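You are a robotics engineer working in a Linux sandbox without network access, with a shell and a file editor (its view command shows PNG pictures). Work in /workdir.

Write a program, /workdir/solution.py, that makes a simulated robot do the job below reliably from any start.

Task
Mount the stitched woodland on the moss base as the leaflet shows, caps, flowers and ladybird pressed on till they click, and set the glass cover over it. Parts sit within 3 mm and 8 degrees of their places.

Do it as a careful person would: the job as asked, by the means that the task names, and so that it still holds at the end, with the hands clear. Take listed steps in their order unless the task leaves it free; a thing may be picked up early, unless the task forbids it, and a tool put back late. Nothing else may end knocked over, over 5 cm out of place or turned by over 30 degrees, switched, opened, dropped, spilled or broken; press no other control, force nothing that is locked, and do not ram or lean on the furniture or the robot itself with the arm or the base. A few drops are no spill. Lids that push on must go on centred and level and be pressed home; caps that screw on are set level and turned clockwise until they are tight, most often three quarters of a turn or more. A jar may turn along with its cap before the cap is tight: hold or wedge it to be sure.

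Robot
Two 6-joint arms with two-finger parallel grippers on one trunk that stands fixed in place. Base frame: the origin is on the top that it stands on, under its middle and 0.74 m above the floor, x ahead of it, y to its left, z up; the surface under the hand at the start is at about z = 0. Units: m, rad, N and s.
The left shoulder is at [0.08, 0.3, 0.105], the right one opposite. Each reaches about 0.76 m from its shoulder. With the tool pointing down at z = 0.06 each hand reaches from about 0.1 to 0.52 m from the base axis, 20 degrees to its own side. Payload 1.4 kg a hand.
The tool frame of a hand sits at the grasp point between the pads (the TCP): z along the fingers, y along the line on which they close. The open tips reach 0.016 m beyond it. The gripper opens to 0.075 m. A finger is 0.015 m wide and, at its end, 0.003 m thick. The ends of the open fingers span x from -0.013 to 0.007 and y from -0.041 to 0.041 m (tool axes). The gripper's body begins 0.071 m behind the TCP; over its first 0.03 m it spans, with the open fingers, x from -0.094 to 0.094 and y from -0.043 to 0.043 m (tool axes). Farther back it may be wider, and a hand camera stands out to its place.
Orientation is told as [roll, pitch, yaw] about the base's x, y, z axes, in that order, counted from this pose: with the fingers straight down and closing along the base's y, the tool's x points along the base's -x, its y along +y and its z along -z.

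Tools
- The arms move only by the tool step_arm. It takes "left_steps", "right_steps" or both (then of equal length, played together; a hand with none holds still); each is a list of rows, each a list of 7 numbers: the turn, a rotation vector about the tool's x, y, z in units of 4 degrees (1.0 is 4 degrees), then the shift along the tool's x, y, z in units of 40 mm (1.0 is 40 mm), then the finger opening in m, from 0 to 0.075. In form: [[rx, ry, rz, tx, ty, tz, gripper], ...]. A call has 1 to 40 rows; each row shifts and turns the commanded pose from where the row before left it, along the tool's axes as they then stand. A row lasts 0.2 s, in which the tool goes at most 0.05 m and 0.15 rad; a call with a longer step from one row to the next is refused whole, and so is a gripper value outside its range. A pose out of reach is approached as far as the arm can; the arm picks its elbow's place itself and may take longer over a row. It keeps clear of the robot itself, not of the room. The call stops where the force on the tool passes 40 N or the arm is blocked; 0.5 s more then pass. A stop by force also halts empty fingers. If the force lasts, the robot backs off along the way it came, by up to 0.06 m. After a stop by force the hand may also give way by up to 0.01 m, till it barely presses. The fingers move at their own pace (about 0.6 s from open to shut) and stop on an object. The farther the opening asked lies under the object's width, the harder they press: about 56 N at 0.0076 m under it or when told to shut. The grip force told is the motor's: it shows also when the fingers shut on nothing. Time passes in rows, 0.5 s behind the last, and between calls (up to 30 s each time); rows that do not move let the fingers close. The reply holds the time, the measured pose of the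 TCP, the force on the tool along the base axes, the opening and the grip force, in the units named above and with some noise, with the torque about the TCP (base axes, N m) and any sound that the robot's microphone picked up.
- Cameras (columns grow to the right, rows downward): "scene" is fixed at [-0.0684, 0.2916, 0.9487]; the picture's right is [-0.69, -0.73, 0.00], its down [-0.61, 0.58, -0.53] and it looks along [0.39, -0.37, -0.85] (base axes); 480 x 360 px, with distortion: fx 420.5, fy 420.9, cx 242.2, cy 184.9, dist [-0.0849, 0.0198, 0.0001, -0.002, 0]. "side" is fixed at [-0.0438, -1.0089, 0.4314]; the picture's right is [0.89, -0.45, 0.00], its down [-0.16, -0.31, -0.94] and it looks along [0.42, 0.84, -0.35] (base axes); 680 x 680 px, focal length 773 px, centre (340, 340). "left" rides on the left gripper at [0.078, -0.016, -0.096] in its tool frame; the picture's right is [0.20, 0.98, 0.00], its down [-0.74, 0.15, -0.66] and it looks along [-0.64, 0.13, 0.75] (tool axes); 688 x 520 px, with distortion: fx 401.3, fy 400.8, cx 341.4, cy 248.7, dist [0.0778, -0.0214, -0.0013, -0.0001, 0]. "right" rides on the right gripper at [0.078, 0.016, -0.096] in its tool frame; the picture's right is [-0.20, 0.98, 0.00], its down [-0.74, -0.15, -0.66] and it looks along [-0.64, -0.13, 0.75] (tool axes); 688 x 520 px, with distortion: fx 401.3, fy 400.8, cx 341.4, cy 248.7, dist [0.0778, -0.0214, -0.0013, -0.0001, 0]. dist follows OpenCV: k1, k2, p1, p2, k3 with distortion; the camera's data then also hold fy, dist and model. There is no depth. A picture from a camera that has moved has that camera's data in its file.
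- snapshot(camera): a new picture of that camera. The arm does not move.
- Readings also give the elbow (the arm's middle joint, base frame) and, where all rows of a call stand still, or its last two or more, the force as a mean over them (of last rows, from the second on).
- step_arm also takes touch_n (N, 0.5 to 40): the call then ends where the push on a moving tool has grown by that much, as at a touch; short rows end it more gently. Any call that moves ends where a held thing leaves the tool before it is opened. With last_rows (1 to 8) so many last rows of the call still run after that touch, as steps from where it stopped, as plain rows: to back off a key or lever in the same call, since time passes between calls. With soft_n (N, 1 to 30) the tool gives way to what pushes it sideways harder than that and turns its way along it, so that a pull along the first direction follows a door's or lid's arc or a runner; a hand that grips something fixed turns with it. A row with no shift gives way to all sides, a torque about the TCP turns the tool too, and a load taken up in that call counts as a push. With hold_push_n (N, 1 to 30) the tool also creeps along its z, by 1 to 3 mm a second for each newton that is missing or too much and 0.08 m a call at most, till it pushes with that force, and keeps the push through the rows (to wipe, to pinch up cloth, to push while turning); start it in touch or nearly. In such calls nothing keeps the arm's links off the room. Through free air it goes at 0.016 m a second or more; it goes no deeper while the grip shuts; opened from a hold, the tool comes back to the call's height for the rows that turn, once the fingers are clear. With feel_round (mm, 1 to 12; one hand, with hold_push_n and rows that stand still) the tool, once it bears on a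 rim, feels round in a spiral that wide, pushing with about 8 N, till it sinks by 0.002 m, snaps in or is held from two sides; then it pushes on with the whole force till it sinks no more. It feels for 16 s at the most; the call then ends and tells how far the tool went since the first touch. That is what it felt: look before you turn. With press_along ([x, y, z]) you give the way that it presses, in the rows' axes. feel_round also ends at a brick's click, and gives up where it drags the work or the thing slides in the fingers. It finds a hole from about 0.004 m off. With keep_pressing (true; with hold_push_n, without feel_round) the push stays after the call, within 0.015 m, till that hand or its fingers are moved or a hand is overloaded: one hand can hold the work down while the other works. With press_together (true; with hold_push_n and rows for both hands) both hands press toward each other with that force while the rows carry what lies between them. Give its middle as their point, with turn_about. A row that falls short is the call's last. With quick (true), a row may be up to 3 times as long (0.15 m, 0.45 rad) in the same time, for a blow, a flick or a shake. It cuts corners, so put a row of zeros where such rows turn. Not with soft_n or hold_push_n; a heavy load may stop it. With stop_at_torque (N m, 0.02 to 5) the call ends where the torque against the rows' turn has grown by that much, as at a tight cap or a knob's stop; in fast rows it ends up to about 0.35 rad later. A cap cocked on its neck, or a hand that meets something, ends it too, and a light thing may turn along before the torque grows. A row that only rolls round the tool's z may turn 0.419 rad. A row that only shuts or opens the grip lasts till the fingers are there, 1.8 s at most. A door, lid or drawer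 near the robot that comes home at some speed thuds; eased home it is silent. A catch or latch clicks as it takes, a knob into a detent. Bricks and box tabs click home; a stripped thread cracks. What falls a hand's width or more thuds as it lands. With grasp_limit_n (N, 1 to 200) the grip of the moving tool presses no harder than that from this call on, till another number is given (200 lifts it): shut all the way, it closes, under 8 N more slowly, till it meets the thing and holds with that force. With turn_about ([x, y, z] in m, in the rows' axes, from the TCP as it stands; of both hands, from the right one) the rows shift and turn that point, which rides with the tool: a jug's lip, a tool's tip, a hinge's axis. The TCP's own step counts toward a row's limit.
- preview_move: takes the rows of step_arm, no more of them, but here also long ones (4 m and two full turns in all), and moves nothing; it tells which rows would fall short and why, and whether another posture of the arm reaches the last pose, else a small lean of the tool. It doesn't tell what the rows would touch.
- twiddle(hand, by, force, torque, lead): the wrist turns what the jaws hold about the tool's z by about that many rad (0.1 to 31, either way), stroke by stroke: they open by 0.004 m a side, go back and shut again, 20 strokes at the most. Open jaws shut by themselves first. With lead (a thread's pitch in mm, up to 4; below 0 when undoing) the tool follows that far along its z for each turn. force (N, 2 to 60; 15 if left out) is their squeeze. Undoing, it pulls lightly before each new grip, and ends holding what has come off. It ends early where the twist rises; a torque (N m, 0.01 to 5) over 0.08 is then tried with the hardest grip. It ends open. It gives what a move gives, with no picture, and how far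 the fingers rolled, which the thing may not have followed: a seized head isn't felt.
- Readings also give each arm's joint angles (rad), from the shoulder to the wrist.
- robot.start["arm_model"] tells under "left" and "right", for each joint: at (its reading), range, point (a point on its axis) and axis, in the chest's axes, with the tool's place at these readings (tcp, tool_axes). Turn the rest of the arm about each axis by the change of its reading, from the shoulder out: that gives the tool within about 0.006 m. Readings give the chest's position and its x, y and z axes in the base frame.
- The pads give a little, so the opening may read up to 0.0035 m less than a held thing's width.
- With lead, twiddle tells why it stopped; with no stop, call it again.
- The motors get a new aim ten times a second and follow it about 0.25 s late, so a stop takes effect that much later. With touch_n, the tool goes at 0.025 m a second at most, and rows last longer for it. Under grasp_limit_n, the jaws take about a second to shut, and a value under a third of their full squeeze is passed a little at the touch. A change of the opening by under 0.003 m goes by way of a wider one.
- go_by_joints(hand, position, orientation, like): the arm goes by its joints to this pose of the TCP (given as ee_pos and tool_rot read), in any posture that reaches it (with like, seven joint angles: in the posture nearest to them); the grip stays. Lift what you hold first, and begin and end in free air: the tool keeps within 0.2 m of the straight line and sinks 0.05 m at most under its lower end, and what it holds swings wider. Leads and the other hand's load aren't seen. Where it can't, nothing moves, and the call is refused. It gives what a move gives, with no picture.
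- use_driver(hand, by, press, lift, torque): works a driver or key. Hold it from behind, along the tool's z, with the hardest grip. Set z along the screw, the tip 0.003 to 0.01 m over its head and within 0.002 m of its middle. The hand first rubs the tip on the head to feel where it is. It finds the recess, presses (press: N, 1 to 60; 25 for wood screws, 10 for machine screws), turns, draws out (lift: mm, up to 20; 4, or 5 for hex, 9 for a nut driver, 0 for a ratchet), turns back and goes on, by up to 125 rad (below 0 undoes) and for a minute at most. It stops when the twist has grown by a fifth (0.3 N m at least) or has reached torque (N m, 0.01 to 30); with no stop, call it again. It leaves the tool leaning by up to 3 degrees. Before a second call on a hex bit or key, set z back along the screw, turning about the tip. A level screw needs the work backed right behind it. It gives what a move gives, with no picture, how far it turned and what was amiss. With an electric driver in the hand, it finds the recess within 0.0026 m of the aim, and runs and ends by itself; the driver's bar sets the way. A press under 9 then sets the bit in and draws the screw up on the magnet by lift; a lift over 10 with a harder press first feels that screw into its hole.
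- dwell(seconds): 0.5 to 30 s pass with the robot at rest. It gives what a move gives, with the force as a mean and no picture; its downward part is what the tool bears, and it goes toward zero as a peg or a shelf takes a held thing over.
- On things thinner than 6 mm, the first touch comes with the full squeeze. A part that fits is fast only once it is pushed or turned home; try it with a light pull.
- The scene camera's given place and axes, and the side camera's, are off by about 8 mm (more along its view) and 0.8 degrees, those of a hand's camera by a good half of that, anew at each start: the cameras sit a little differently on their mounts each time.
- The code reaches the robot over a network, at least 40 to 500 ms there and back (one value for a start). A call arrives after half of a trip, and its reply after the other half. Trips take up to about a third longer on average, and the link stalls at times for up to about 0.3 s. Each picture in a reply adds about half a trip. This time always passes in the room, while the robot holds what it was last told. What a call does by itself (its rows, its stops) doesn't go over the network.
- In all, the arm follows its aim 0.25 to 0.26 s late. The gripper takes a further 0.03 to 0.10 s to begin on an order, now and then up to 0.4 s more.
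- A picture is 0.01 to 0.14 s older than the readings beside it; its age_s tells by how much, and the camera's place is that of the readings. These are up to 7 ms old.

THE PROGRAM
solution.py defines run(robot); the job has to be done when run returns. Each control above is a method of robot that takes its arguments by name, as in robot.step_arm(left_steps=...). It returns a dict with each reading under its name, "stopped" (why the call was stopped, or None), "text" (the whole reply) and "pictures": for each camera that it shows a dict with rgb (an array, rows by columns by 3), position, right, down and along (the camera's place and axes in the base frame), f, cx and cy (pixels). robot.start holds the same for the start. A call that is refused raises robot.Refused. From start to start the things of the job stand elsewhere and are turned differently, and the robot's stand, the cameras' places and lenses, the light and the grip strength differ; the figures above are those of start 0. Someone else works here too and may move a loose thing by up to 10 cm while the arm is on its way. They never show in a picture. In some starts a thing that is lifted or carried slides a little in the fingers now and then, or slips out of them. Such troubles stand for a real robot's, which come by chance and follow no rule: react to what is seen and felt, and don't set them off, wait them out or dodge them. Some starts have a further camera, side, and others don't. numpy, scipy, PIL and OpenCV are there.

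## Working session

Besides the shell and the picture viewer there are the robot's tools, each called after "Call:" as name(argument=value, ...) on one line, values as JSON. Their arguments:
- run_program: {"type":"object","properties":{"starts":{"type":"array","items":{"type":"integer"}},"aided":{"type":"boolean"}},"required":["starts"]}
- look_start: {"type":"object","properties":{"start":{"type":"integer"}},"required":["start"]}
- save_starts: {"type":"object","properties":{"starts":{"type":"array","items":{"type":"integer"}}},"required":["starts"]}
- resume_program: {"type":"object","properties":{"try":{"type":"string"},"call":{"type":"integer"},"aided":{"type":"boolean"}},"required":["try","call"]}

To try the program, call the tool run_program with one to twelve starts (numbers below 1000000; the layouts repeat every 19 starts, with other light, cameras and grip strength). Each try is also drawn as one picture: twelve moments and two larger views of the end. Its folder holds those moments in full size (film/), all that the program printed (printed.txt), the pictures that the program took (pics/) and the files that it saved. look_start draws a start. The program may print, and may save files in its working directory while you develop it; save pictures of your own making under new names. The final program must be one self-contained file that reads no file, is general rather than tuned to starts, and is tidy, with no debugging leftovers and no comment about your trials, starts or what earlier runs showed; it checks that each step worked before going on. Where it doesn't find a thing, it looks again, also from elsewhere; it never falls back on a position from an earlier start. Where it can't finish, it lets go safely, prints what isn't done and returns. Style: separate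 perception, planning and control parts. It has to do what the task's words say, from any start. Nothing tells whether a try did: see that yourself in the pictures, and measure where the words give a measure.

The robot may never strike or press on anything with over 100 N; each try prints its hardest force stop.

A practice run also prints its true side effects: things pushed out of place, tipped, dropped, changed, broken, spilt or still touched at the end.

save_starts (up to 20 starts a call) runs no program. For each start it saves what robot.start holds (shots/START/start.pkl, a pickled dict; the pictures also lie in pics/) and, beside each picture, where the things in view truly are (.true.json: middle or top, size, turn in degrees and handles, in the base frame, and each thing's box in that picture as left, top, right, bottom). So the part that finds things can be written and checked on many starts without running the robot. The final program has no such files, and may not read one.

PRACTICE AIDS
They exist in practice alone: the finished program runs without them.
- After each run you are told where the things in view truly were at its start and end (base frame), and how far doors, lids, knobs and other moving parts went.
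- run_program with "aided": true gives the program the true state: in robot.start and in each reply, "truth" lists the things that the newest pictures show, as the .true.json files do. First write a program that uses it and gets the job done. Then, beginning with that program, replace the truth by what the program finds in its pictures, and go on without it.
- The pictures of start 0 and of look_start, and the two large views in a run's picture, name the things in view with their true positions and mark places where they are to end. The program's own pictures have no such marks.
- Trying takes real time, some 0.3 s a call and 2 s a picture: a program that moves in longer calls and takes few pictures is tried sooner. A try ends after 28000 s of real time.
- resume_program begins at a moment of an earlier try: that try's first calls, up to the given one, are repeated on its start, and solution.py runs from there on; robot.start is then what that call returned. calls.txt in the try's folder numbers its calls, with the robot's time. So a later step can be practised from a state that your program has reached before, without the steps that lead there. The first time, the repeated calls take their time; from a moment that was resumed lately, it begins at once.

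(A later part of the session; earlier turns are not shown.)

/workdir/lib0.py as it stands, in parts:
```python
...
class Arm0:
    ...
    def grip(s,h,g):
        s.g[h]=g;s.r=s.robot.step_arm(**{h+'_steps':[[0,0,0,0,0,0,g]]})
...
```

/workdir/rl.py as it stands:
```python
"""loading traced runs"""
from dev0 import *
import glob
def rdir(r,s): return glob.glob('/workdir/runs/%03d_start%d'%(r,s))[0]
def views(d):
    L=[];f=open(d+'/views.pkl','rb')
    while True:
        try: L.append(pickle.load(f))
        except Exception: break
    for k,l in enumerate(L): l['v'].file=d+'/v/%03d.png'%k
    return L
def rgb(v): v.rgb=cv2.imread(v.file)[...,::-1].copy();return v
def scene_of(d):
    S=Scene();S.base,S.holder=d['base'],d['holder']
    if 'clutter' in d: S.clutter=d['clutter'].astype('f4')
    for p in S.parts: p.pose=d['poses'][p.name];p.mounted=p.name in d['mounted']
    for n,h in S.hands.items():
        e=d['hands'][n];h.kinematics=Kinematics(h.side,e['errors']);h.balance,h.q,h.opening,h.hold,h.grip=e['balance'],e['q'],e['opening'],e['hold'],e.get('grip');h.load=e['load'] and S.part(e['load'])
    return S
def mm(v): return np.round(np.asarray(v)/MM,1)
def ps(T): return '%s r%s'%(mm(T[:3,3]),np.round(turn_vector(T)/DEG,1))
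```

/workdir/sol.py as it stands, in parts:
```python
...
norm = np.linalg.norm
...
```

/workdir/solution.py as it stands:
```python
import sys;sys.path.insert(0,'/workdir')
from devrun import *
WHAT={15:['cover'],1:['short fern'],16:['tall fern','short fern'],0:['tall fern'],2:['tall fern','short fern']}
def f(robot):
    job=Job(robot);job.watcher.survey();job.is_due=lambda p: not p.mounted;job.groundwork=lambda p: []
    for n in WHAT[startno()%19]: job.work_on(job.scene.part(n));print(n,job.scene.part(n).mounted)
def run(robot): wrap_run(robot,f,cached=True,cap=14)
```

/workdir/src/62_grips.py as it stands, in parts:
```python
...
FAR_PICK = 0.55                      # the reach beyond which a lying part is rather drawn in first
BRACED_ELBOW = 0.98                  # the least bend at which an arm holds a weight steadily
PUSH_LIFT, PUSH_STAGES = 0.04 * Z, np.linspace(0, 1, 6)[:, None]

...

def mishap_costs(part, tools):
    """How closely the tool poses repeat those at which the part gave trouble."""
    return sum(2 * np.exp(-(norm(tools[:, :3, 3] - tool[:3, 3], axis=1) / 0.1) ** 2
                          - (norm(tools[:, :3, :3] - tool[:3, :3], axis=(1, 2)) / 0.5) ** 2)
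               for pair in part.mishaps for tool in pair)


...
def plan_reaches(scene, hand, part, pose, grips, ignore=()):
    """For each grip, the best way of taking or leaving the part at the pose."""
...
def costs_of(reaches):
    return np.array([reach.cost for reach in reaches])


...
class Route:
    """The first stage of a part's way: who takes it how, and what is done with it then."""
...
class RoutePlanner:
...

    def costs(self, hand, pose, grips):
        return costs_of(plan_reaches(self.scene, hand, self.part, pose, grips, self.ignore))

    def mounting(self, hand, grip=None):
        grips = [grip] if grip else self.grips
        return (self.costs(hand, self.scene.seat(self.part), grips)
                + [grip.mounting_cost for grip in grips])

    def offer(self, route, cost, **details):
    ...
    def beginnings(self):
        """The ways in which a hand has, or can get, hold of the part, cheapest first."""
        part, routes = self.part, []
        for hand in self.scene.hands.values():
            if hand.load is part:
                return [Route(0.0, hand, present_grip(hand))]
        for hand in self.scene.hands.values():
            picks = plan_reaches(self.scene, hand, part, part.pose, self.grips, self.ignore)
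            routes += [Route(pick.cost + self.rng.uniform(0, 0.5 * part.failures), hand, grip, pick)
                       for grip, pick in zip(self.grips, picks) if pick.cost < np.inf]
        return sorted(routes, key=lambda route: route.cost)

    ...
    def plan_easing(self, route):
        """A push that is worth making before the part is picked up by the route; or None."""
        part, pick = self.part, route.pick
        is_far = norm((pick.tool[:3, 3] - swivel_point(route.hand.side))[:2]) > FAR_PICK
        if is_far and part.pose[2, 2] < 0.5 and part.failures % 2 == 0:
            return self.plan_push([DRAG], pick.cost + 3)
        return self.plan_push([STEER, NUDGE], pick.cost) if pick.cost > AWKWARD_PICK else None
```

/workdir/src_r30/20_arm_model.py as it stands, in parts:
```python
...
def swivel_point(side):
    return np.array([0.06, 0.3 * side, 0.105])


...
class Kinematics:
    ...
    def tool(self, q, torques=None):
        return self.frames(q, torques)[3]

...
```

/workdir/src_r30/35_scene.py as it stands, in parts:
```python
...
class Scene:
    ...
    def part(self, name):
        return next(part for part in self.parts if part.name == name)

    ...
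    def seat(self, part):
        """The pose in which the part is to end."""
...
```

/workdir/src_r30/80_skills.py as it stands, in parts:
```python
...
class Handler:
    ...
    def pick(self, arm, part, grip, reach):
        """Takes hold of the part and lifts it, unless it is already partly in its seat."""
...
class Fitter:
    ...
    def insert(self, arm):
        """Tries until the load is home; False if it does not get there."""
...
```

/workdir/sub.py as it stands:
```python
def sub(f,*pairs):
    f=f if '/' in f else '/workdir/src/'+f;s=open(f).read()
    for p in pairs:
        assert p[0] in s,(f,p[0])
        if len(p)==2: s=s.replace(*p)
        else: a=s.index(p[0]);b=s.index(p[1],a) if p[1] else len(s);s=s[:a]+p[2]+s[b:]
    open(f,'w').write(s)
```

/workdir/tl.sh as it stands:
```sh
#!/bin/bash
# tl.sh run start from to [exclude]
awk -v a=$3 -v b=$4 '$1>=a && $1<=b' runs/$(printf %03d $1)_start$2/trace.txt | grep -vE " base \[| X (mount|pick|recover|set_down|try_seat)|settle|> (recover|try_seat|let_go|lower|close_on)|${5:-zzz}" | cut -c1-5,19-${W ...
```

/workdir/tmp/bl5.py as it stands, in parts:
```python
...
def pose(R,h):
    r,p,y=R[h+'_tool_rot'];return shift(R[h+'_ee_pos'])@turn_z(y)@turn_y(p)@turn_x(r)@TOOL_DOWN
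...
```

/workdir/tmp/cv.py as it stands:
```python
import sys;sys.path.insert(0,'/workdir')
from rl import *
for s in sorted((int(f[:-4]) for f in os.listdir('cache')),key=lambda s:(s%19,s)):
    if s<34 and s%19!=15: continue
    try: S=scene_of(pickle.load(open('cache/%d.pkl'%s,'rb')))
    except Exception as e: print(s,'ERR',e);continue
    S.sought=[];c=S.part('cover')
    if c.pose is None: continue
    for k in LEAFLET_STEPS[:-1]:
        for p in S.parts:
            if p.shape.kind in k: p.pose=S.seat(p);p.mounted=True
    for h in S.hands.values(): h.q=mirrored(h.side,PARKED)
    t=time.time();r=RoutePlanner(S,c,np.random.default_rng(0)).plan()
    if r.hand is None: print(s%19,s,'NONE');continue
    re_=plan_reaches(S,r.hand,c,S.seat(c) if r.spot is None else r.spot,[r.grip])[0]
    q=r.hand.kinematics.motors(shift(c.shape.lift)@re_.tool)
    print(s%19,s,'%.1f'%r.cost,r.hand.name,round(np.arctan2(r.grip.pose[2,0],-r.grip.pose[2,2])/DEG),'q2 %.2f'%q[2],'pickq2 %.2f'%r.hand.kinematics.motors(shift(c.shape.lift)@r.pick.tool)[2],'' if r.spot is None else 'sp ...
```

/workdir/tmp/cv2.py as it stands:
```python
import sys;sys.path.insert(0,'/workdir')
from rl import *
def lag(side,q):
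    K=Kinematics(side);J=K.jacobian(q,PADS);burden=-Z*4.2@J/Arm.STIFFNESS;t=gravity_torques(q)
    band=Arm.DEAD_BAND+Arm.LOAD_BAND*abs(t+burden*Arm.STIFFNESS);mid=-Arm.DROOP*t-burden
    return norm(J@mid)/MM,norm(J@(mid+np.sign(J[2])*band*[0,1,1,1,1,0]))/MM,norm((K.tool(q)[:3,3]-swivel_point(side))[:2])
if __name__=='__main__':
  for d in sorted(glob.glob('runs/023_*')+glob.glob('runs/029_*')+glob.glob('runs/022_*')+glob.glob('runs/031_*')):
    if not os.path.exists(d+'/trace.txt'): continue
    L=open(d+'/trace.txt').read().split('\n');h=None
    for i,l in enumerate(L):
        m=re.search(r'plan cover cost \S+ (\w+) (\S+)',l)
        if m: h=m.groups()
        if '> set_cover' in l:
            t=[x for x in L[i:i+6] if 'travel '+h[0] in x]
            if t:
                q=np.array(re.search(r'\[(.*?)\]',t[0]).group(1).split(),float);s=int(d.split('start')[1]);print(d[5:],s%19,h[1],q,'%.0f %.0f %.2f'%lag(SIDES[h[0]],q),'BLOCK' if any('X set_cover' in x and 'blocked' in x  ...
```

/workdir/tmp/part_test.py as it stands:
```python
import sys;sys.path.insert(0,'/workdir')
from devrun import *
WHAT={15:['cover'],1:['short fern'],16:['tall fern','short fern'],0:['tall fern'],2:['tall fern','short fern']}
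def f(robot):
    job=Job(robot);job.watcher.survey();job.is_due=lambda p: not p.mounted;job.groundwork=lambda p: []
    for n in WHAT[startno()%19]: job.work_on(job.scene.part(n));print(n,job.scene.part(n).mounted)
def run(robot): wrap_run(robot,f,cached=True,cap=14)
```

```bash
cd /workdir && mv tmp/cv2.py tmp/lagtab.py && rm -rf tmp/__pycache__/cv2* && python3 tmp/lagtab.py | sed 's/  */ /g' | awk '{print $(NF-1-($NF=="BLOCK")), $0}' | sort -n | tail -32
```

```text
34 023_start66 9 27/163/-50 [ 0.39 -0.28 1.36 1.27 0.4 -0.36] 22 34 0.27 
34 023_start67 10 27/166/-50 [ 0.35 -0.08 1.17 1.33 0.52 -0.54] 21 34 0.31 
34 029_start85 9 27/165/-50 [ 0.41 -0.28 1.34 1.27 0.39 -0.35] 22 34 0.27 
36 023_start74 17 27/164/-50 [ 0.59 -0.01 1.12 1.27 0.53 -0.44] 22 36 0.34 
37 023_start65 8 27/165/-50 [ 0.53 0.06 1.07 1.27 0.4 -0.34] 23 37 0.36 
37 029_start83 7 27/165/-50 [ 0.6 -0.04 1.15 1.25 0.44 -0.34] 23 37 0.34 
37 029_start86 10 27/165/-50 [ 0.45 -0.16 1.28 1.21 0.27 -0.26] 24 37 0.31 
38 022_start46 8 27/163/-50 [ 0.54 0.06 1.09 1.25 0.4 -0.34] 23 38 0.36 
38 022_start48 10 27/165/-50 [ 0.44 -0.16 1.27 1.2 0.27 -0.26] 24 38 0.32 
38 029_start78 2 27/164/-50 [ 0.66 0.07 1.1 1.24 0.29 -0.25] 23 38 0.37 
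38 029_start84 8 27/164/-50 [ 0.54 0.05 1.09 1.26 0.39 -0.34] 23 38 0.36 
40 022_start42 4 27/164/-50 [ 0.71 0.01 1.12 1.19 0.38 -0.29] 25 40 0.36 
40 029_start80 4 27/163/-50 [ 0.73 0.01 1.13 1.19 0.36 -0.29] 25 40 0.36 
42 022_start41 3 27/165/-50 [ 0.73 0.11 1.03 1.2 0.27 -0.26] 26 42 0.39 
42 029_start79 3 27/165/-50 [ 0.73 0.1 1.03 1.21 0.28 -0.26] 26 42 0.38 
44 023_start71 14 27/165/-50 [ 0.62 0.12 0.98 1.19 0.41 -0.42] 27 44 0.39 
58 023_start72 15 27/166/-70 [ 0.87 0.4 0.85 0.77 0.89 -0.41] 34 58 0.51 
58 023_start72 15 27/166/-70 [ 0.87 0.4 0.86 0.77 0.89 -0.41] 34 58 0.51 
58 023_start72 15 27/167/-70 [ 0.87 0.39 0.87 0.75 0.9 -0.41] 34 58 0.51 
59 023_start72 15 27/167/-70 [ 0.87 0.41 0.85 0.76 0.9 -0.4 ] 34 59 0.51 
62 023_start72 15 27/165/-60 [ 0.97 0.47 0.62 0.97 0.52 -0.28] 38 62 0.51 
65 023_start72 15 27/166/-70 [ 1.32 0.28 1.06 0.59 -0.73 0.39] 40 65 0.51 
65 031_start91 15 27/167/-60 [ 1.22 0.4 0.74 0.9 -0.37 0.27] 41 65 0.51 BLOCK
66 023_start72 15 27/165/-60 [ 1.22 0.37 0.78 0.86 -0.36 0.27] 41 66 0.51 
66 023_start72 15 27/165/-60 [ 1.22 0.37 0.79 0.85 -0.36 0.27] 42 66 0.51 
66 031_start72 15 27/166/-60 [ 1.23 0.38 0.77 0.87 -0.37 0.28] 41 66 0.51 BLOCK
67 023_start72 15 27/166/-60 [ 1.04 0.32 0.88 0.79 0.25 -0.08] 43 67 0.51 
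67 031_start72 15 27/166/-60 [ 1.04 0.33 0.87 0.8 0.25 -0.08] 42 67 0.51 BLOCK
67 031_start91 15 27/165/-60 [ 1.04 0.33 0.87 0.8 0.25 -0.08] 42 67 0.51 BLOCK
68 023_start72 15 27/166/-60 [ 1.04 0.35 0.83 0.81 0.24 -0.08] 43 68 0.51 
69 023_start72 15 27/166/-60 [ 1.14 0.3 0.9 0.77 -0.07 0.09] 44 69 0.51 
75 023_start72 15 27/167/-70 [ 1.03 0.13 1.28 0.4 0.27 -0.05] 48 75 0.51 
```

```bash
cd /workdir && cp src_r30/62_grips.py src/62_grips.py && cat > tmp/e.py <<'E'
import sys;sys.path.insert(0,'/workdir')
from sub import sub
sub('62_grips.py',
("""PUSH_LIFT, PUSH_STAGES =""","""STEADY_REACH = 0.43                  # the reach up to which an arm lowers a weight steadily
PUSH_LIFT, PUSH_STAGES ="""),
("""def mishap_costs(""",'''def stretch(hand, pose):
    """How far out from the hand's shoulder the pose is."""
    return norm((pose[:3, 3] - swivel_point(hand.side))[:2])


def mishap_costs('''),
("""        grips = [grip] if grip else self.grips
        return (self.costs(hand, self.scene.seat(self.part), grips)
                + [grip.mounting_cost for grip in grips])
""","""        grips, seat = [grip] if grip else self.grips, self.scene.seat(self.part)
        sag = 35 * self.part.shape.weight * max(stretch(hand, seat) - STEADY_REACH, 0)
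        return self.costs(hand, seat, grips) + [grip.mounting_cost + sag for grip in grips]
"""),
("""        is_far = norm((pick.tool[:3, 3] - swivel_point(route.hand.side))[:2]) > FAR_PICK
""","""        is_far = stretch(route.hand, pick.tool) > FAR_PICK
"""))
E
python3 tmp/e.py && python3 build.py && python3 tmp/cv.py | awk '$1==15 || $1==5 || $1==3 || $1==14 || /spot/'
```

```text
3 41 1.9 right -50 q2 1.08 pickq2 1.56  0.4s
3 79 1.9 right -50 q2 1.08 pickq2 1.54  0.4s
5 43 1.6 right -50 q2 0.98 pickq2 1.41  0.6s
14 52 1.6 right -50 q2 1.10 pickq2 1.34  0.5s
14 71 1.6 right -50 q2 1.10 pickq2 1.34  0.6s
15 15 3.1 left -70 q2 1.70 pickq2 0.68  0.8s
15 34 3.1 left -70 q2 1.70 pickq2 0.69  0.5s
15 72 3.1 left -70 q2 1.71 pickq2 0.69  0.5s
15 91 3.0 left -70 q2 1.69 pickq2 0.72  0.6s
```

```bash
cd /workdir && cat > tmp/e.py <<'E'
import sys;sys.path.insert(0,'/workdir')
from sub import sub
sub('62_grips.py',
("""        grips, seat = [grip] if grip else self.grips, self.scene.seat(self.part)
        sag = 35 * self.part.shape.weight * max(stretch(hand, seat) - STEADY_REACH, 0)
        return self.costs(hand, seat, grips) + [grip.mounting_cost + sag for grip in grips]
""","""        grips = [grip] if grip else self.grips
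        return (self.costs(hand, self.scene.seat(self.part), grips)
                + [grip.mounting_cost for grip in grips])
"""),
("""    def costs(self, hand, pose, grips):
        return costs_of(plan_reaches(self.scene, hand, self.part, pose, grips, self.ignore))
""",'''    def sag_cost(self, hand, pose):
        """How unsteadily the hand bears the part's weight as far out as the pose."""
        return 35 * self.part.shape.weight * max(stretch(hand, pose) - STEADY_REACH, 0)

    def costs(self, hand, pose, grips):
        return (costs_of(plan_reaches(self.scene, hand, self.part, pose, grips, self.ignore))
                + self.sag_cost(hand, pose))
'''),
("""            routes += [Route(pick.cost + self.rng.uniform(0, 0.5 * part.failures), hand, grip, pick)
                       for grip, pick in zip(self.grips, picks) if pick.cost < np.inf]
""","""            costs = costs_of(picks) + self.sag_cost(hand, part.pose)
            routes += [Route(cost + self.rng.uniform(0, 0.5 * part.failures), hand, grip, pick)
                       for cost, grip, pick in zip(costs, self.grips, picks) if cost < np.inf]
"""),
("an arm lowers a weight steadily","an arm bears a weight steadily"))
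E
python3 tmp/e.py && python3 build.py && sed -i "s/'%.1fs'%(time.time()-t))/'reach %.2f %.2f'%(stretch(r.hand,c.pose),stretch(r.hand,S.base if r.spot is None else r.spot)),'' if r.spot is None else '%.2f'%stretch(S.other(r.hand),r.spot),'%.1fs'%(time.time()-t))/" tmp/cv.py && python3 tmp/cv.py
```

```text
0 76 1.7 right -50 q2 1.35 pickq2 1.51  reach 0.27 0.31  0.6s
1 77 1.7 left -50 q2 1.43 pickq2 1.09  reach 0.42 0.26  0.6s
1 96 1.7 left -50 q2 1.41 pickq2 1.05  reach 0.42 0.26  0.6s
2 40 2.0 right -50 q2 1.09 pickq2 1.56  reach 0.23 0.39  0.5s
2 78 2.0 right -50 q2 1.08 pickq2 1.58  reach 0.23 0.39  0.4s
3 41 1.9 right -50 q2 1.08 pickq2 1.56  reach 0.22 0.40  0.4s
3 79 1.9 right -50 q2 1.08 pickq2 1.54  reach 0.22 0.40  0.6s
4 42 1.7 right -50 q2 1.19 pickq2 1.47  reach 0.31 0.37  0.5s
4 80 1.7 right -50 q2 1.19 pickq2 1.47  reach 0.31 0.37  0.5s
5 43 1.6 right -50 q2 0.98 pickq2 1.41  reach 0.33 0.41  0.4s
6 44 1.7 right -50 q2 1.36 pickq2 1.51  reach 0.24 0.30  0.4s
6 82 1.8 right -50 q2 1.36 pickq2 1.52  reach 0.24 0.30  0.4s
7 45 1.8 right -50 q2 1.26 pickq2 1.53  reach 0.25 0.34  0.5s
7 83 1.8 right -50 q2 1.25 pickq2 1.53  reach 0.25 0.34  0.7s
8 46 1.8 right -50 q2 1.14 pickq2 1.55  reach 0.25 0.38  0.6s
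8 65 1.8 right -50 q2 1.15 pickq2 1.55  reach 0.24 0.38  0.5s
8 84 1.8 right -50 q2 1.15 pickq2 1.55  reach 0.25 0.38  0.7s
9 47 1.8 right -50 q2 1.40 pickq2 1.51  reach 0.24 0.28  0.5s
9 66 1.8 right -50 q2 1.39 pickq2 1.51  reach 0.24 0.28  0.6s
9 85 1.8 right -50 q2 1.39 pickq2 1.53  reach 0.24 0.28  0.6s
10 48 1.6 right -50 q2 1.31 pickq2 1.11  reach 0.42 0.32  0.6s
10 67 1.7 right -50 q2 1.31 pickq2 1.10  reach 0.42 0.32  0.6s
10 86 1.7 right -50 q2 1.31 pickq2 1.10  reach 0.42 0.32  0.6s
11 49 11.7 right -50 q2 1.30 pickq2 0.83 spot [294.5 -11.8] reach 0.47 0.37 0.39 1.7s
11 68 11.6 right -50 q2 1.28 pickq2 0.82 spot [291.3  -1.4] reach 0.47 0.38 0.38 1.5s
11 87 11.6 right -50 q2 1.30 pickq2 0.83 spot [294.5 -11.8] reach 0.47 0.37 0.39 1.7s
12 50 5.9 right -50 q2 1.28 pickq2 1.07 spot [291.3  -1.4] reach 0.43 0.38 0.38 1.0s
12 69 5.9 right -50 q2 1.29 pickq2 1.07 spot [291.3  -1.4] reach 0.43 0.38 0.38 1.9s
12 88 5.9 right -50 q2 1.29 pickq2 1.07 spot [291.3  -1.4] reach 0.43 0.38 0.38 1.5s
13 51 1.7 left -50 q2 1.42 pickq2 1.08  reach 0.41 0.25  0.7s
13 70 1.7 left -50 q2 1.42 pickq2 1.07  reach 0.41 0.26  0.7s
14 52 1.6 right -50 q2 1.10 pickq2 1.34  reach 0.36 0.38  0.5s
14 71 1.6 right -50 q2 1.10 pickq2 1.34  reach 0.36 0.38  0.5s
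15 15 12.2 right -80 q2 2.02 pickq2 2.01 spot [313.8 -86.7] reach 0.34 0.33 0.46 2.1s
15 34 12.8 right -60 q2 0.91 pickq2 1.49  reach 0.34 0.50  1.4s
15 72 12.2 right -80 q2 2.01 pickq2 2.00 spot [313.8 -86.7] reach 0.34 0.33 0.46 1.4s
15 91 12.9 right -60 q2 0.90 pickq2 1.50  reach 0.34 0.50  1.3s
16 35 2.1 right -50 q2 1.39 pickq2 1.53  reach 0.20 0.29  0.4s
16 54 2.1 right -50 q2 1.38 pickq2 1.52  reach 0.20 0.29  0.4s
16 73 2.1 right -50 q2 1.38 pickq2 1.52  reach 0.20 0.29  0.4s
16 92 2.1 right -50 q2 1.39 pickq2 1.53  reach 0.20 0.29  0.4s
17 36 1.8 right -50 q2 1.26 pickq2 1.53  reach 0.23 0.34  0.4s
17 74 1.8 right -50 q2 1.26 pickq2 1.53  reach 0.23 0.34  0.4s
18 37 5.9 right -50 q2 1.31 pickq2 1.38 spot [294.5 -11.8] reach 0.35 0.37 0.39 1.2s
18 75 5.9 right -50 q2 1.32 pickq2 1.39 spot [294.5 -11.8] reach 0.35 0.37 0.39 1.3s
```

```bash
cd /workdir && cp src_r30/62_grips.py src/62_grips.py && cat > tmp/e.py <<'E'
import sys;sys.path.insert(0,'/workdir')
from sub import sub
sub('62_grips.py',
("""PUSH_LIFT, PUSH_STAGES =""","""LIFTING_REACH = 0.57                 # up to which an arm lifts a weight well
STEADY_REACH = 0.43                  # up to which it can also guide the weight finely
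PUSH_LIFT, PUSH_STAGES ="""),
("""def mishap_costs(""",'''def stretch(hand, pose):
    """How far out from the hand's shoulder the pose is."""
    return norm((pose[:3, 3] - swivel_point(hand.side))[:2])


def sag_cost(hand, shape, pose, reach):
    """How badly the arm sags under the shape's weight at a pose that lies beyond the reach."""
    return 45 * shape.weight * max(stretch(hand, pose) - reach, 0)


def mishap_costs('''),
("""        grips = [grip] if grip else self.grips
        return (self.costs(hand, self.scene.seat(self.part), grips)
                + [grip.mounting_cost for grip in grips])
""","""        grips, seat = [grip] if grip else self.grips, self.scene.seat(self.part)
        return (self.costs(hand, seat, grips) + [grip.mounting_cost for grip in grips]
                + sag_cost(hand, self.part.shape, seat, STEADY_REACH))
"""),
("""            routes += [Route(pick.cost + self.rng.uniform(0, 0.5 * part.failures), hand, grip, pick)
                       for grip, pick in zip(self.grips, picks) if pick.cost < np.inf]
""","""            costs = costs_of(picks) + sag_cost(hand, part.shape, part.pose, LIFTING_REACH)
            routes += [Route(cost + self.rng.uniform(0, 0.5 * part.failures), hand, grip, pick)
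                       for cost, grip, pick in zip(costs, self.grips, picks) if cost < np.inf]
"""),
("""        is_far = norm((pick.tool[:3, 3] - swivel_point(route.hand.side))[:2]) > FAR_PICK
""","""        is_far = stretch(route.hand, pick.tool) > FAR_PICK
"""))
E
python3 tmp/e.py && python3 build.py && python3 tmp/cv.py | awk '$1==15 || $1==11 || $1==12 || $1==18 || /spot/'
```

```text
11 49 2.3 left -60 q2 1.55 pickq2 1.08  reach 0.50 0.23  0.8s
11 68 2.3 left -60 q2 1.55 pickq2 1.07  reach 0.50 0.23  0.7s
11 87 2.3 left -60 q2 1.55 pickq2 1.08  reach 0.50 0.23  0.7s
12 50 2.9 left -70 q2 1.70 pickq2 1.07  reach 0.57 0.27  0.7s
12 69 2.8 left -70 q2 1.70 pickq2 1.07  reach 0.57 0.27  0.8s
12 88 2.9 left -70 q2 1.69 pickq2 1.05  reach 0.57 0.27  0.7s
15 15 6.2 right -40 q2 1.12 pickq2 1.09 spot [ 324.8 -100. ] reach 0.34 0.33 0.48 2.0s
15 34 6.2 right -40 q2 1.10 pickq2 1.09 spot [ 335.  -104.7] reach 0.34 0.34 0.49 1.6s
15 72 6.2 right -40 q2 1.11 pickq2 1.09 spot [ 324.8 -100. ] reach 0.34 0.33 0.48 1.9s
15 91 6.2 right -40 q2 1.10 pickq2 1.11 spot [ 335.  -104.7] reach 0.34 0.34 0.49 2.0s
18 37 2.3 left -60 q2 1.52 pickq2 0.98  reach 0.52 0.26  0.7s
18 75 2.3 left -60 q2 1.53 pickq2 0.97  reach 0.52 0.26  0.6s
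```

View /workdir/runs/030_start91/film.png

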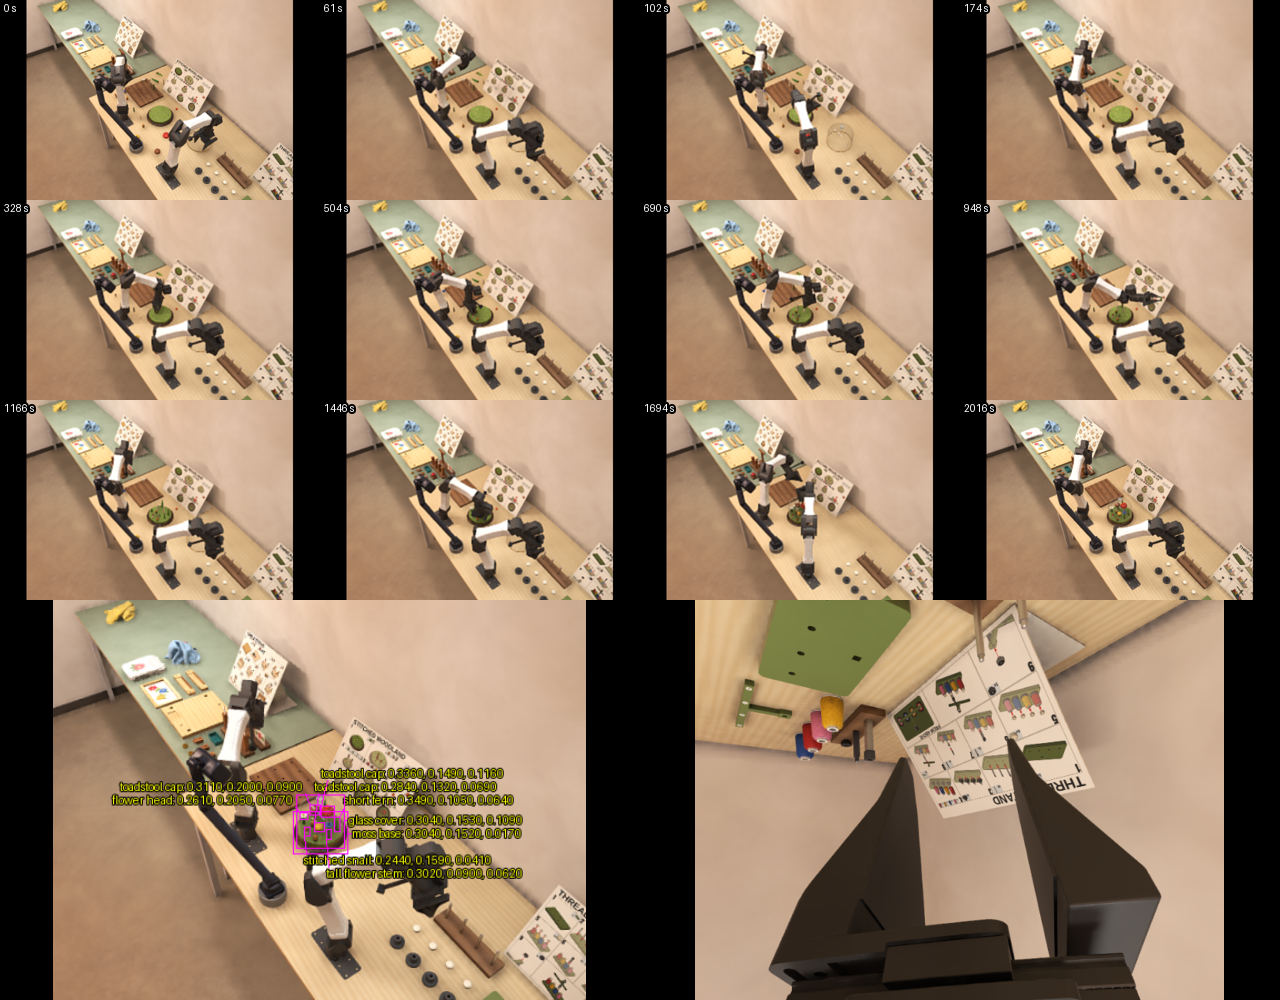

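```bash
cd /workdir && rm -f STOP && cp tmp/part_test.py solution.py
```

```text
(no output)
```

Call:
run_program(starts=[72,91], aided=true)

```text
start 72: the program ran to its end; ended at 168 s after 64 calls; force stops 0; side effects: none; picture: runs/032_start72/film.png
truly, at the start (base frame, m): moss base middle [0.304, 0.152, 0.017], turned -89.0 degrees; stitched snail middle [0.113, 0.544, 0.018], turned -108.0 degrees; stitched acorn middle [0.136, 0.129, 0.021], turned -20.0 degrees; stitched acorn middle [0.176, 0.456, 0.021], turned 132.0 degrees; tall fern middle [0.507, 0.532, 0.005], turned -166.0 degrees; short fern middle [0.587, 0.588, 0.005], turned 15.0 degrees; short toadstool stalk middle [0.161, 0.214, 0.023], turned 60.0 degrees; medium toadstool stalk middle [0.54, 0.452, 0.033], turned -45.0 degrees; tall toadstool stalk middle [0.421, 0.49, 0.05], turned -90.0 degrees; short flower stem middle [0.158, 0.31, 0.027], turned -90.0 degrees; tall flower stem middle [0.421, 0.42, 0.046], turned -90.0 degrees; glass cover middle [0.406, -0.208, 0.091], turned -5.0 degrees; toadstool cap middle [0.051, 0.077, 0.009], turned 114.0 degrees; toadstool cap middle [0.105, -0.11, 0.01], turned -79.0 degrees; toadstool cap middle [0.235, -0.031, 0.014], turned -124.0 degrees; flower head middle [0.413, 0.583, 0.027], turned 156.0 degrees
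truly, at the end (base frame, m): moss base middle [0.304, 0.152, 0.017], turned -89.0 degrees; stitched snail middle [0.113, 0.544, 0.018], turned -108.0 degrees; stitched acorn middle [0.136, 0.129, 0.021], turned -20.0 degrees; stitched acorn middle [0.176, 0.456, 0.021], turned 132.0 degrees; tall fern middle [0.507, 0.532, 0.005], turned -166.0 degrees; short fern middle [0.587, 0.588, 0.005], turned 15.0 degrees; short toadstool stalk middle [0.161, 0.214, 0.023], turned 60.0 degrees; medium toadstool stalk middle [0.54, 0.452, 0.033], turned -45.0 degrees; tall toadstool stalk middle [0.421, 0.49, 0.05], turned -90.0 degrees; short flower stem middle [0.158, 0.31, 0.027], turned -90.0 degrees; tall flower stem middle [0.421, 0.42, 0.046], turned -90.0 degrees; glass cover middle [0.304, 0.153, 0.109], turned 56.0 degrees; toadstool cap middle [0.051, 0.077, 0.009], turned 114.0 degrees; toadstool cap middle [0.105, -0.11, 0.01], turned -79.0 degrees; toadstool cap middle [0.235, -0.031, 0.014], turned -124.0 degrees; flower head middle [0.413, 0.583, 0.027], turned 156.0 degrees
cover True
cpu 9 views 13 rss 179

start 91: the program ran to its end; ended at 158 s after 55 calls; force stops 0; side effects: none; picture: runs/032_start91/film.png
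truly, at the start (base frame, m): moss base middle [0.304, 0.152, 0.017], turned -89.0 degrees; stitched snail middle [0.113, 0.544, 0.018], turned -108.0 degrees; stitched acorn middle [0.136, 0.129, 0.021], turned -20.0 degrees; stitched acorn middle [0.176, 0.456, 0.021], turned 132.0 degrees; tall fern middle [0.507, 0.532, 0.005], turned -166.0 degrees; short fern middle [0.587, 0.588, 0.005], turned 15.0 degrees; medium toadstool stalk middle [0.54, 0.452, 0.033], turned -45.0 degrees; tall toadstool stalk middle [0.421, 0.49, 0.05], turned -90.0 degrees; short flower stem middle [0.158, 0.31, 0.027], turned -90.0 degrees; tall flower stem middle [0.421, 0.42, 0.046], turned -90.0 degrees; glass cover middle [0.405, -0.208, 0.091], turned -5.0 degrees; toadstool cap middle [0.051, 0.077, 0.009], turned 114.0 degrees; toadstool cap middle [0.105, -0.11, 0.01], turned -79.0 degrees; toadstool cap middle [0.235, -0.031, 0.014], turned -124.0 degrees; flower head middle [0.413, 0.583, 0.027], turned 156.0 degrees; flower head middle [0.202, 0.566, 0.009], turned 130.0 degrees
truly, at the end (base frame, m): moss base middle [0.304, 0.152, 0.017], turned -89.0 degrees; stitched snail middle [0.113, 0.544, 0.018], turned -108.0 degrees; stitched acorn middle [0.136, 0.129, 0.021], turned -20.0 degrees; stitched acorn middle [0.176, 0.456, 0.021], turned 132.0 degrees; tall fern middle [0.507, 0.532, 0.005], turned -166.0 degrees; short fern middle [0.587, 0.588, 0.005], turned 15.0 degrees; short toadstool stalk middle [0.161, 0.214, 0.023], turned 60.0 degrees; medium toadstool stalk middle [0.54, 0.452, 0.033], turned -45.0 degrees; tall toadstool stalk middle [0.421, 0.49, 0.05], turned -90.0 degrees; short flower stem middle [0.158, 0.31, 0.027], turned -90.0 degrees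; tall flower stem middle [0.421, 0.42, 0.046], turned -90.0 degrees; glass cover middle [0.302, 0.153, 0.109], turned 59.0 degrees; toadstool cap middle [0.051, 0.077, 0.009], turned 114.0 degrees; toadstool cap middle [0.105, -0.11, 0.01], turned -79.0 degrees; toadstool cap middle [0.235, -0.031, 0.014], turned -124.0 degrees; flower head middle [0.413, 0.583, 0.027], turned 156.0 degrees
cover True
cpu 9 views 11 rss 181
```

```bash
cd /workdir && cp tmp/final_r30.py solution.py && for s in 72 91; do W=150 ./tl.sh 32 $s 0 400 "look|glance" | tail -48; done
```

```text
 14 > set_down right
 15 travel right [0.47 -0.06 1.14 1.25 0.07 -0.01] miss [0.9 -0.7 -3.4]
 16 glide miss [2.1 -1.4 7.5] F[2.1 1. 1.6] w27.4 
 17 relax 
 19 glide miss [0.4 0.8 -1. ] F[-0.3 1.7 -2.9] w45.4 
 20 travel right [0.04 -0.43 2.11 1. 0.47 0.78] miss [0.8 0.6 1.1]
 21 confirm cover 0.80 [-1.3 0.8 0.6] r[-0.1 0. 5.8]
 21 plan cover cost 2.3 left 27/165/-60 pick 
 21 > pick ('left', 'cover', '[346.9 -152.7 2. ] r[-0. -0.8 36.3]')
 22 travel right [0.14 -0.15 1.76 1.26 0.37 0.45] miss [0.3 -0.4 -0. ]
 23 confirm cover 0.86 [1.4 1.3 0.3] r[-0.1 0.1 4.3]
 25 travel right [-0.8 -0.3 1.35 1.3 -0. -0. ] miss [1.7 0.6 -0.5]
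 26 travel left [-1.01 0.14 1.72 0.2 0.09 -0.02] miss [-0.5 0.5 0.5]
 27 glide miss [-1.4 -0.8 -0.1] F[-3.2 4.2 -0.8] w45.0 
 27 reach_round d [0. 0. 0.] 0.86
 29 = F[-1. 0. -0.1] w27.0
 30 glide miss [-0.8 1.1 -5.9] F[-3.8 7.2 -11.7] w27.0 
 30 plan cover cost 3.2 left 27/166/-60 
 30 > set_cover 
 31 travel left [-0.91 -0.32 1.47 1.17 0.76 -0.56] miss [-0.2 -0.4 -1.6]
 33 travel right [0.55 -0.01 1.59 1.1 0.81 0.54] miss [1.2 -1.7 -0.2]
 35 measure_cover 0.75 hold [4.5 -4.9 6.2] r[0.5 1. -0.7] off [3.4 -0.9 135.4] T [1. 2. 134.5] tilt 2
 36 glide miss [0.5 -1.5 -5.9] F[1.6 -0.7 -1.1] w27.0 off [-0.2 -3.2 129.1]
 37 measure_cover 0.76 hold [4.7 -4.5 6.6] r[0.3 0.9 -0.5] off [-1.6 -2.5 128.7] T [-1. -1. 128.5] tilt 2
 38 glide miss [-0.7 -0.5 -3.1] F[0.4 -2. -1.3] w27.0 off [-0.6 -2.5 76.9]
 39 measure_cover 0.92 hold [4.8 -4.2 6.3] r[0.4 0.8 -0.7] off [-0.3 -2.5 76.8] T [-1. -2. 76.5] tilt 1
 40 glide miss [-1.2 0. -1.7] F[0.1 -2.3 -1.8] w27.0 off [-1. -2.6 28.3]
 41 measure_cover 0.80 hold [6.5 -3. 5.5] r[0.4 0.8 -0.6] off [-2.4 -4.2 27.5] T [-2. -3. 26.5] tilt 1
 42 glide miss [-1.6 0.8 -2. ] F[-0.5 -2. -1.9] w27.0 off [-0.2 -2.6 20.1]
 43 measure_cover 0.70 hold [7.2 -1.9 5.4] r[0.3 0.4 -0.4] off [-2.1 -2. 19.4] T [-1. -1. 20.5] tilt 1
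 44 glide miss [-1.3 -0.4 -4.3] F[-2.2 1.2 -7.9] w27.0 off [-0.5 -2.1 17.7]
 45 measure_cover 0.63 hold [7.2 -1.5 4.7] r[0.2 0.5 -0.4] off [-0.9 -2.8 18.1] T [1. -1. 18.5] tilt 1
 46 glide miss [-1.5 -0.9 -2.6] F[0.3 -1. -6.3] w27.0 off [1.2 -2.5 19.5]
 47 measure_cover 0.66 hold [4.1 -3.5 4.5] r[0.5 1. -0.8] off [4.6 -2.8 22.5] T [2. -1. 19.5] tilt 1
 48 glide miss [-0.8 -0.1 -3.3] F[0.5 -1.6 -1.1] w27.0 off [0.6 -1.8 18.8]
 54 dip 9.6 F[-0.3 1.7 -5.1] w27.0 off [0.7 -1. 11.2]
 55 glide miss [-0.5 -0.6 2.1] F[-0.5 -3.4 3.4] w27.0 push off [2.3 -0.7 2.2]
 56 relax off [1.8 -0.5 2. ]
 58 glide miss [0.6 0.3 0.1] F[1.9 1.6 -2.4] w45.0 
 58 seated True cover 0.66 [-0. -0. -0.] r[0. 0. 0.] T [-1. 0. 0.5] tilt 0
 59 travel left [0.8 -0.3 1.35 1.3 0. 0. ] miss [0. -0.5 -0.1]
 60 travel right [-0.8 -0.3 1.35 1.3 -0. -0. ] miss [1.1 0.8 -1.6]
 61 travel left [0.12 -0.65 1.86 1.47 -0.51 -1.04] miss [1.3 0.9 0.4]
 62 > check_seated 
 62 seated True cover 0.71 [-0.7 -0.4 2.6] r[0. -0. 0.] T [-1. 0. 0.5] tilt 0
 63 travel right [0.41 0.55 1.34 1.31 1.29 1.1 ] miss [1.5 -0.1 -0.4]
 64 > check_seated 
 64 seated True cover 0.50 [1.3 1.3 -1.6] r[-0. 0. -0.] T [-1. 0. 0.5] tilt 0
 11 glide miss [-0.8 -1.2 1.2] F[0.1 -1.3 1.7] w45.1 
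 11 reach_round d [0. 0. 0.] 0.86
 14 = F[3.6 0.7 0. ] w27.5
 15 glide miss [-1. -1.1 -3.9] F[-3.1 -0.5 -10.6] w27.5 
 15 plan cover cost 6.0 right 27/163/-40 spot 
 15 > set_down right
 16 travel right [0.59 0.22 0.84 1.3 0.19 -0.16] miss [1.6 -1.6 -2.4]
 17 glide miss [1.2 -2. 6.7] F[2.4 1.4 1.3] w27.5 
 18 relax 
 20 glide miss [2. 0.9 -1. ] F[-0.6 1.1 -3. ] w45.4 
 21 travel right [0.9 0.07 1.61 1.2 -0.31 -0.59] miss [-0.4 -1.1 -0.1]
 22 confirm cover 0.89 [-0.2 1.3 0.2] r[-0.2 0.2 -3.3]
 22 plan cover cost 2.2 left 27/165/-60 pick 
 22 > pick ('left', 'cover', '[374.9 -75.1 1.2] r[-0.2 -0.4 44.8]')
 23 travel right [1.43 0.47 1.66 1.3 -0.91 -0.91] miss [1.8 -0.9 2.5]
 24 confirm cover 0.83 [-2.6 1.5 1.2] r[-0.3 -0. 2.3]
 26 travel right [-0.8 -0.3 1.35 1.3 -0. -0. ] miss [1.1 0.1 0. ]
 27 travel left [-0.88 -0. 1.88 0.2 0.1 -0.04] miss [2.1 2.5 6.1]
 28 glide miss [-0.5 -0.2 -0.6] F[-2.8 3.3 -0.9] w45.1 
 28 reach_round d [0. 0. 0.] 0.83
 29 = F[-2.9 3.9 -0.1] w27.2
 30 glide miss [-0.4 0.6 -6.2] F[-4.5 3.9 -10. ] w27.2 
 30 plan cover cost 2.7 left 27/164/-60 
 30 > set_cover 
 31 travel left [-0.9 -0.32 1.47 1.16 0.75 -0.55] miss [0.4 -1.6 -1. ]
 33 travel right [0.24 0.07 1.9 0.87 1.25 1.59] miss [0.7 -2.3 1.3]
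 35 measure_cover 0.65 hold [-0.1 -4.5 4.9] r[-0.4 1.4 0.7] off [-1.2 -0.9 139.1] T [1. 1. 139.5] tilt 2
 36 glide miss [-0. -2.1 -3.4] F[1.5 -1.6 -1.4] w27.2 off [0.1 -1.7 131.5]
 37 measure_cover 0.75 hold [-0.9 -3.2 4.9] r[-0.3 1.3 0.5] off [-0.3 -1.1 132.5] T [1. -1. 133.5] tilt 0
 38 glide miss [-0.7 0.8 -2.1] F[0.3 -1.8 -2.3] w27.2 off [-2.4 -2.2 77.9]
 39 measure_cover 0.91 hold [-2.7 -4.4 3.3] r[-0. 1.2 0.1] off [-0.2 -2.5 80. ] T [-1. -3. 79.5] tilt 0
 40 glide miss [-0.6 0.5 -2.9] F[0.9 -1.6 -2.8] w27.2 off [-2.1 -1.9 27. ]
 41 measure_cover 0.74 hold [-2.2 -4.2 2. ] r[-0.1 0.9 0.3] off [-2.4 -2.5 27.7] T [-2. -2. 27.5] tilt 1
 42 glide miss [-1. 0.9 -0.8] F[-0.6 -2. -1.4] w27.2 off [-1.2 -1.7 21.1]
 43 measure_cover 0.67 hold [-3.2 -3.3 4.1] r[-0. 1.6 0.1] off [-1.6 -1.4 20.9] T [-1. -1. 20.5] tilt 1
 45 dip 10.2 F[-0.6 0.7 -4.3] w27.2 off [-2.2 0.4 11.6]
 46 glide miss [-0.3 0.7 0.3] F[0.2 -0.4 2.3] w27.2 push off [-1.2 -1. 0.3]
 47 relax off [-1.1 -0.5 0.2]
 49 glide miss [-0. -0.1 0.5] F[2.2 0.6 -2.3] w45.4 
 49 seated True cover 0.67 [0. 0. 0.] r[0. 0. 0.] T [-1. -2. 0.5] tilt 0
 50 travel left [0.8 -0.3 1.35 1.3 0. 0. ] miss [1.5 -2.7 -0.4]
 51 travel right [-0.8 -0.3 1.35 1.3 -0. -0. ] miss [2.4 -0.2 -1.6]
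 52 travel left [-0.49 -0.69 1.82 1.43 -0.01 1.88] miss [-1.2 -2.7 -0.4]
 53 > check_seated 
 53 seated True cover 0.66 [-1.4 -2.2 0.6] r[0. -0. -0.] T [-1. -2. 0.5] tilt 0
 54 travel right [0.83 0.26 1.08 1.23 0.41 0.51] miss [2.7 -0.9 1.6]
 55 > check_seated 
 55 seated True cover 0.29 [-0.2 1.1 -0.2] r[-0. -0. -0.] T [-1. -2. 0.5] tilt 0
```

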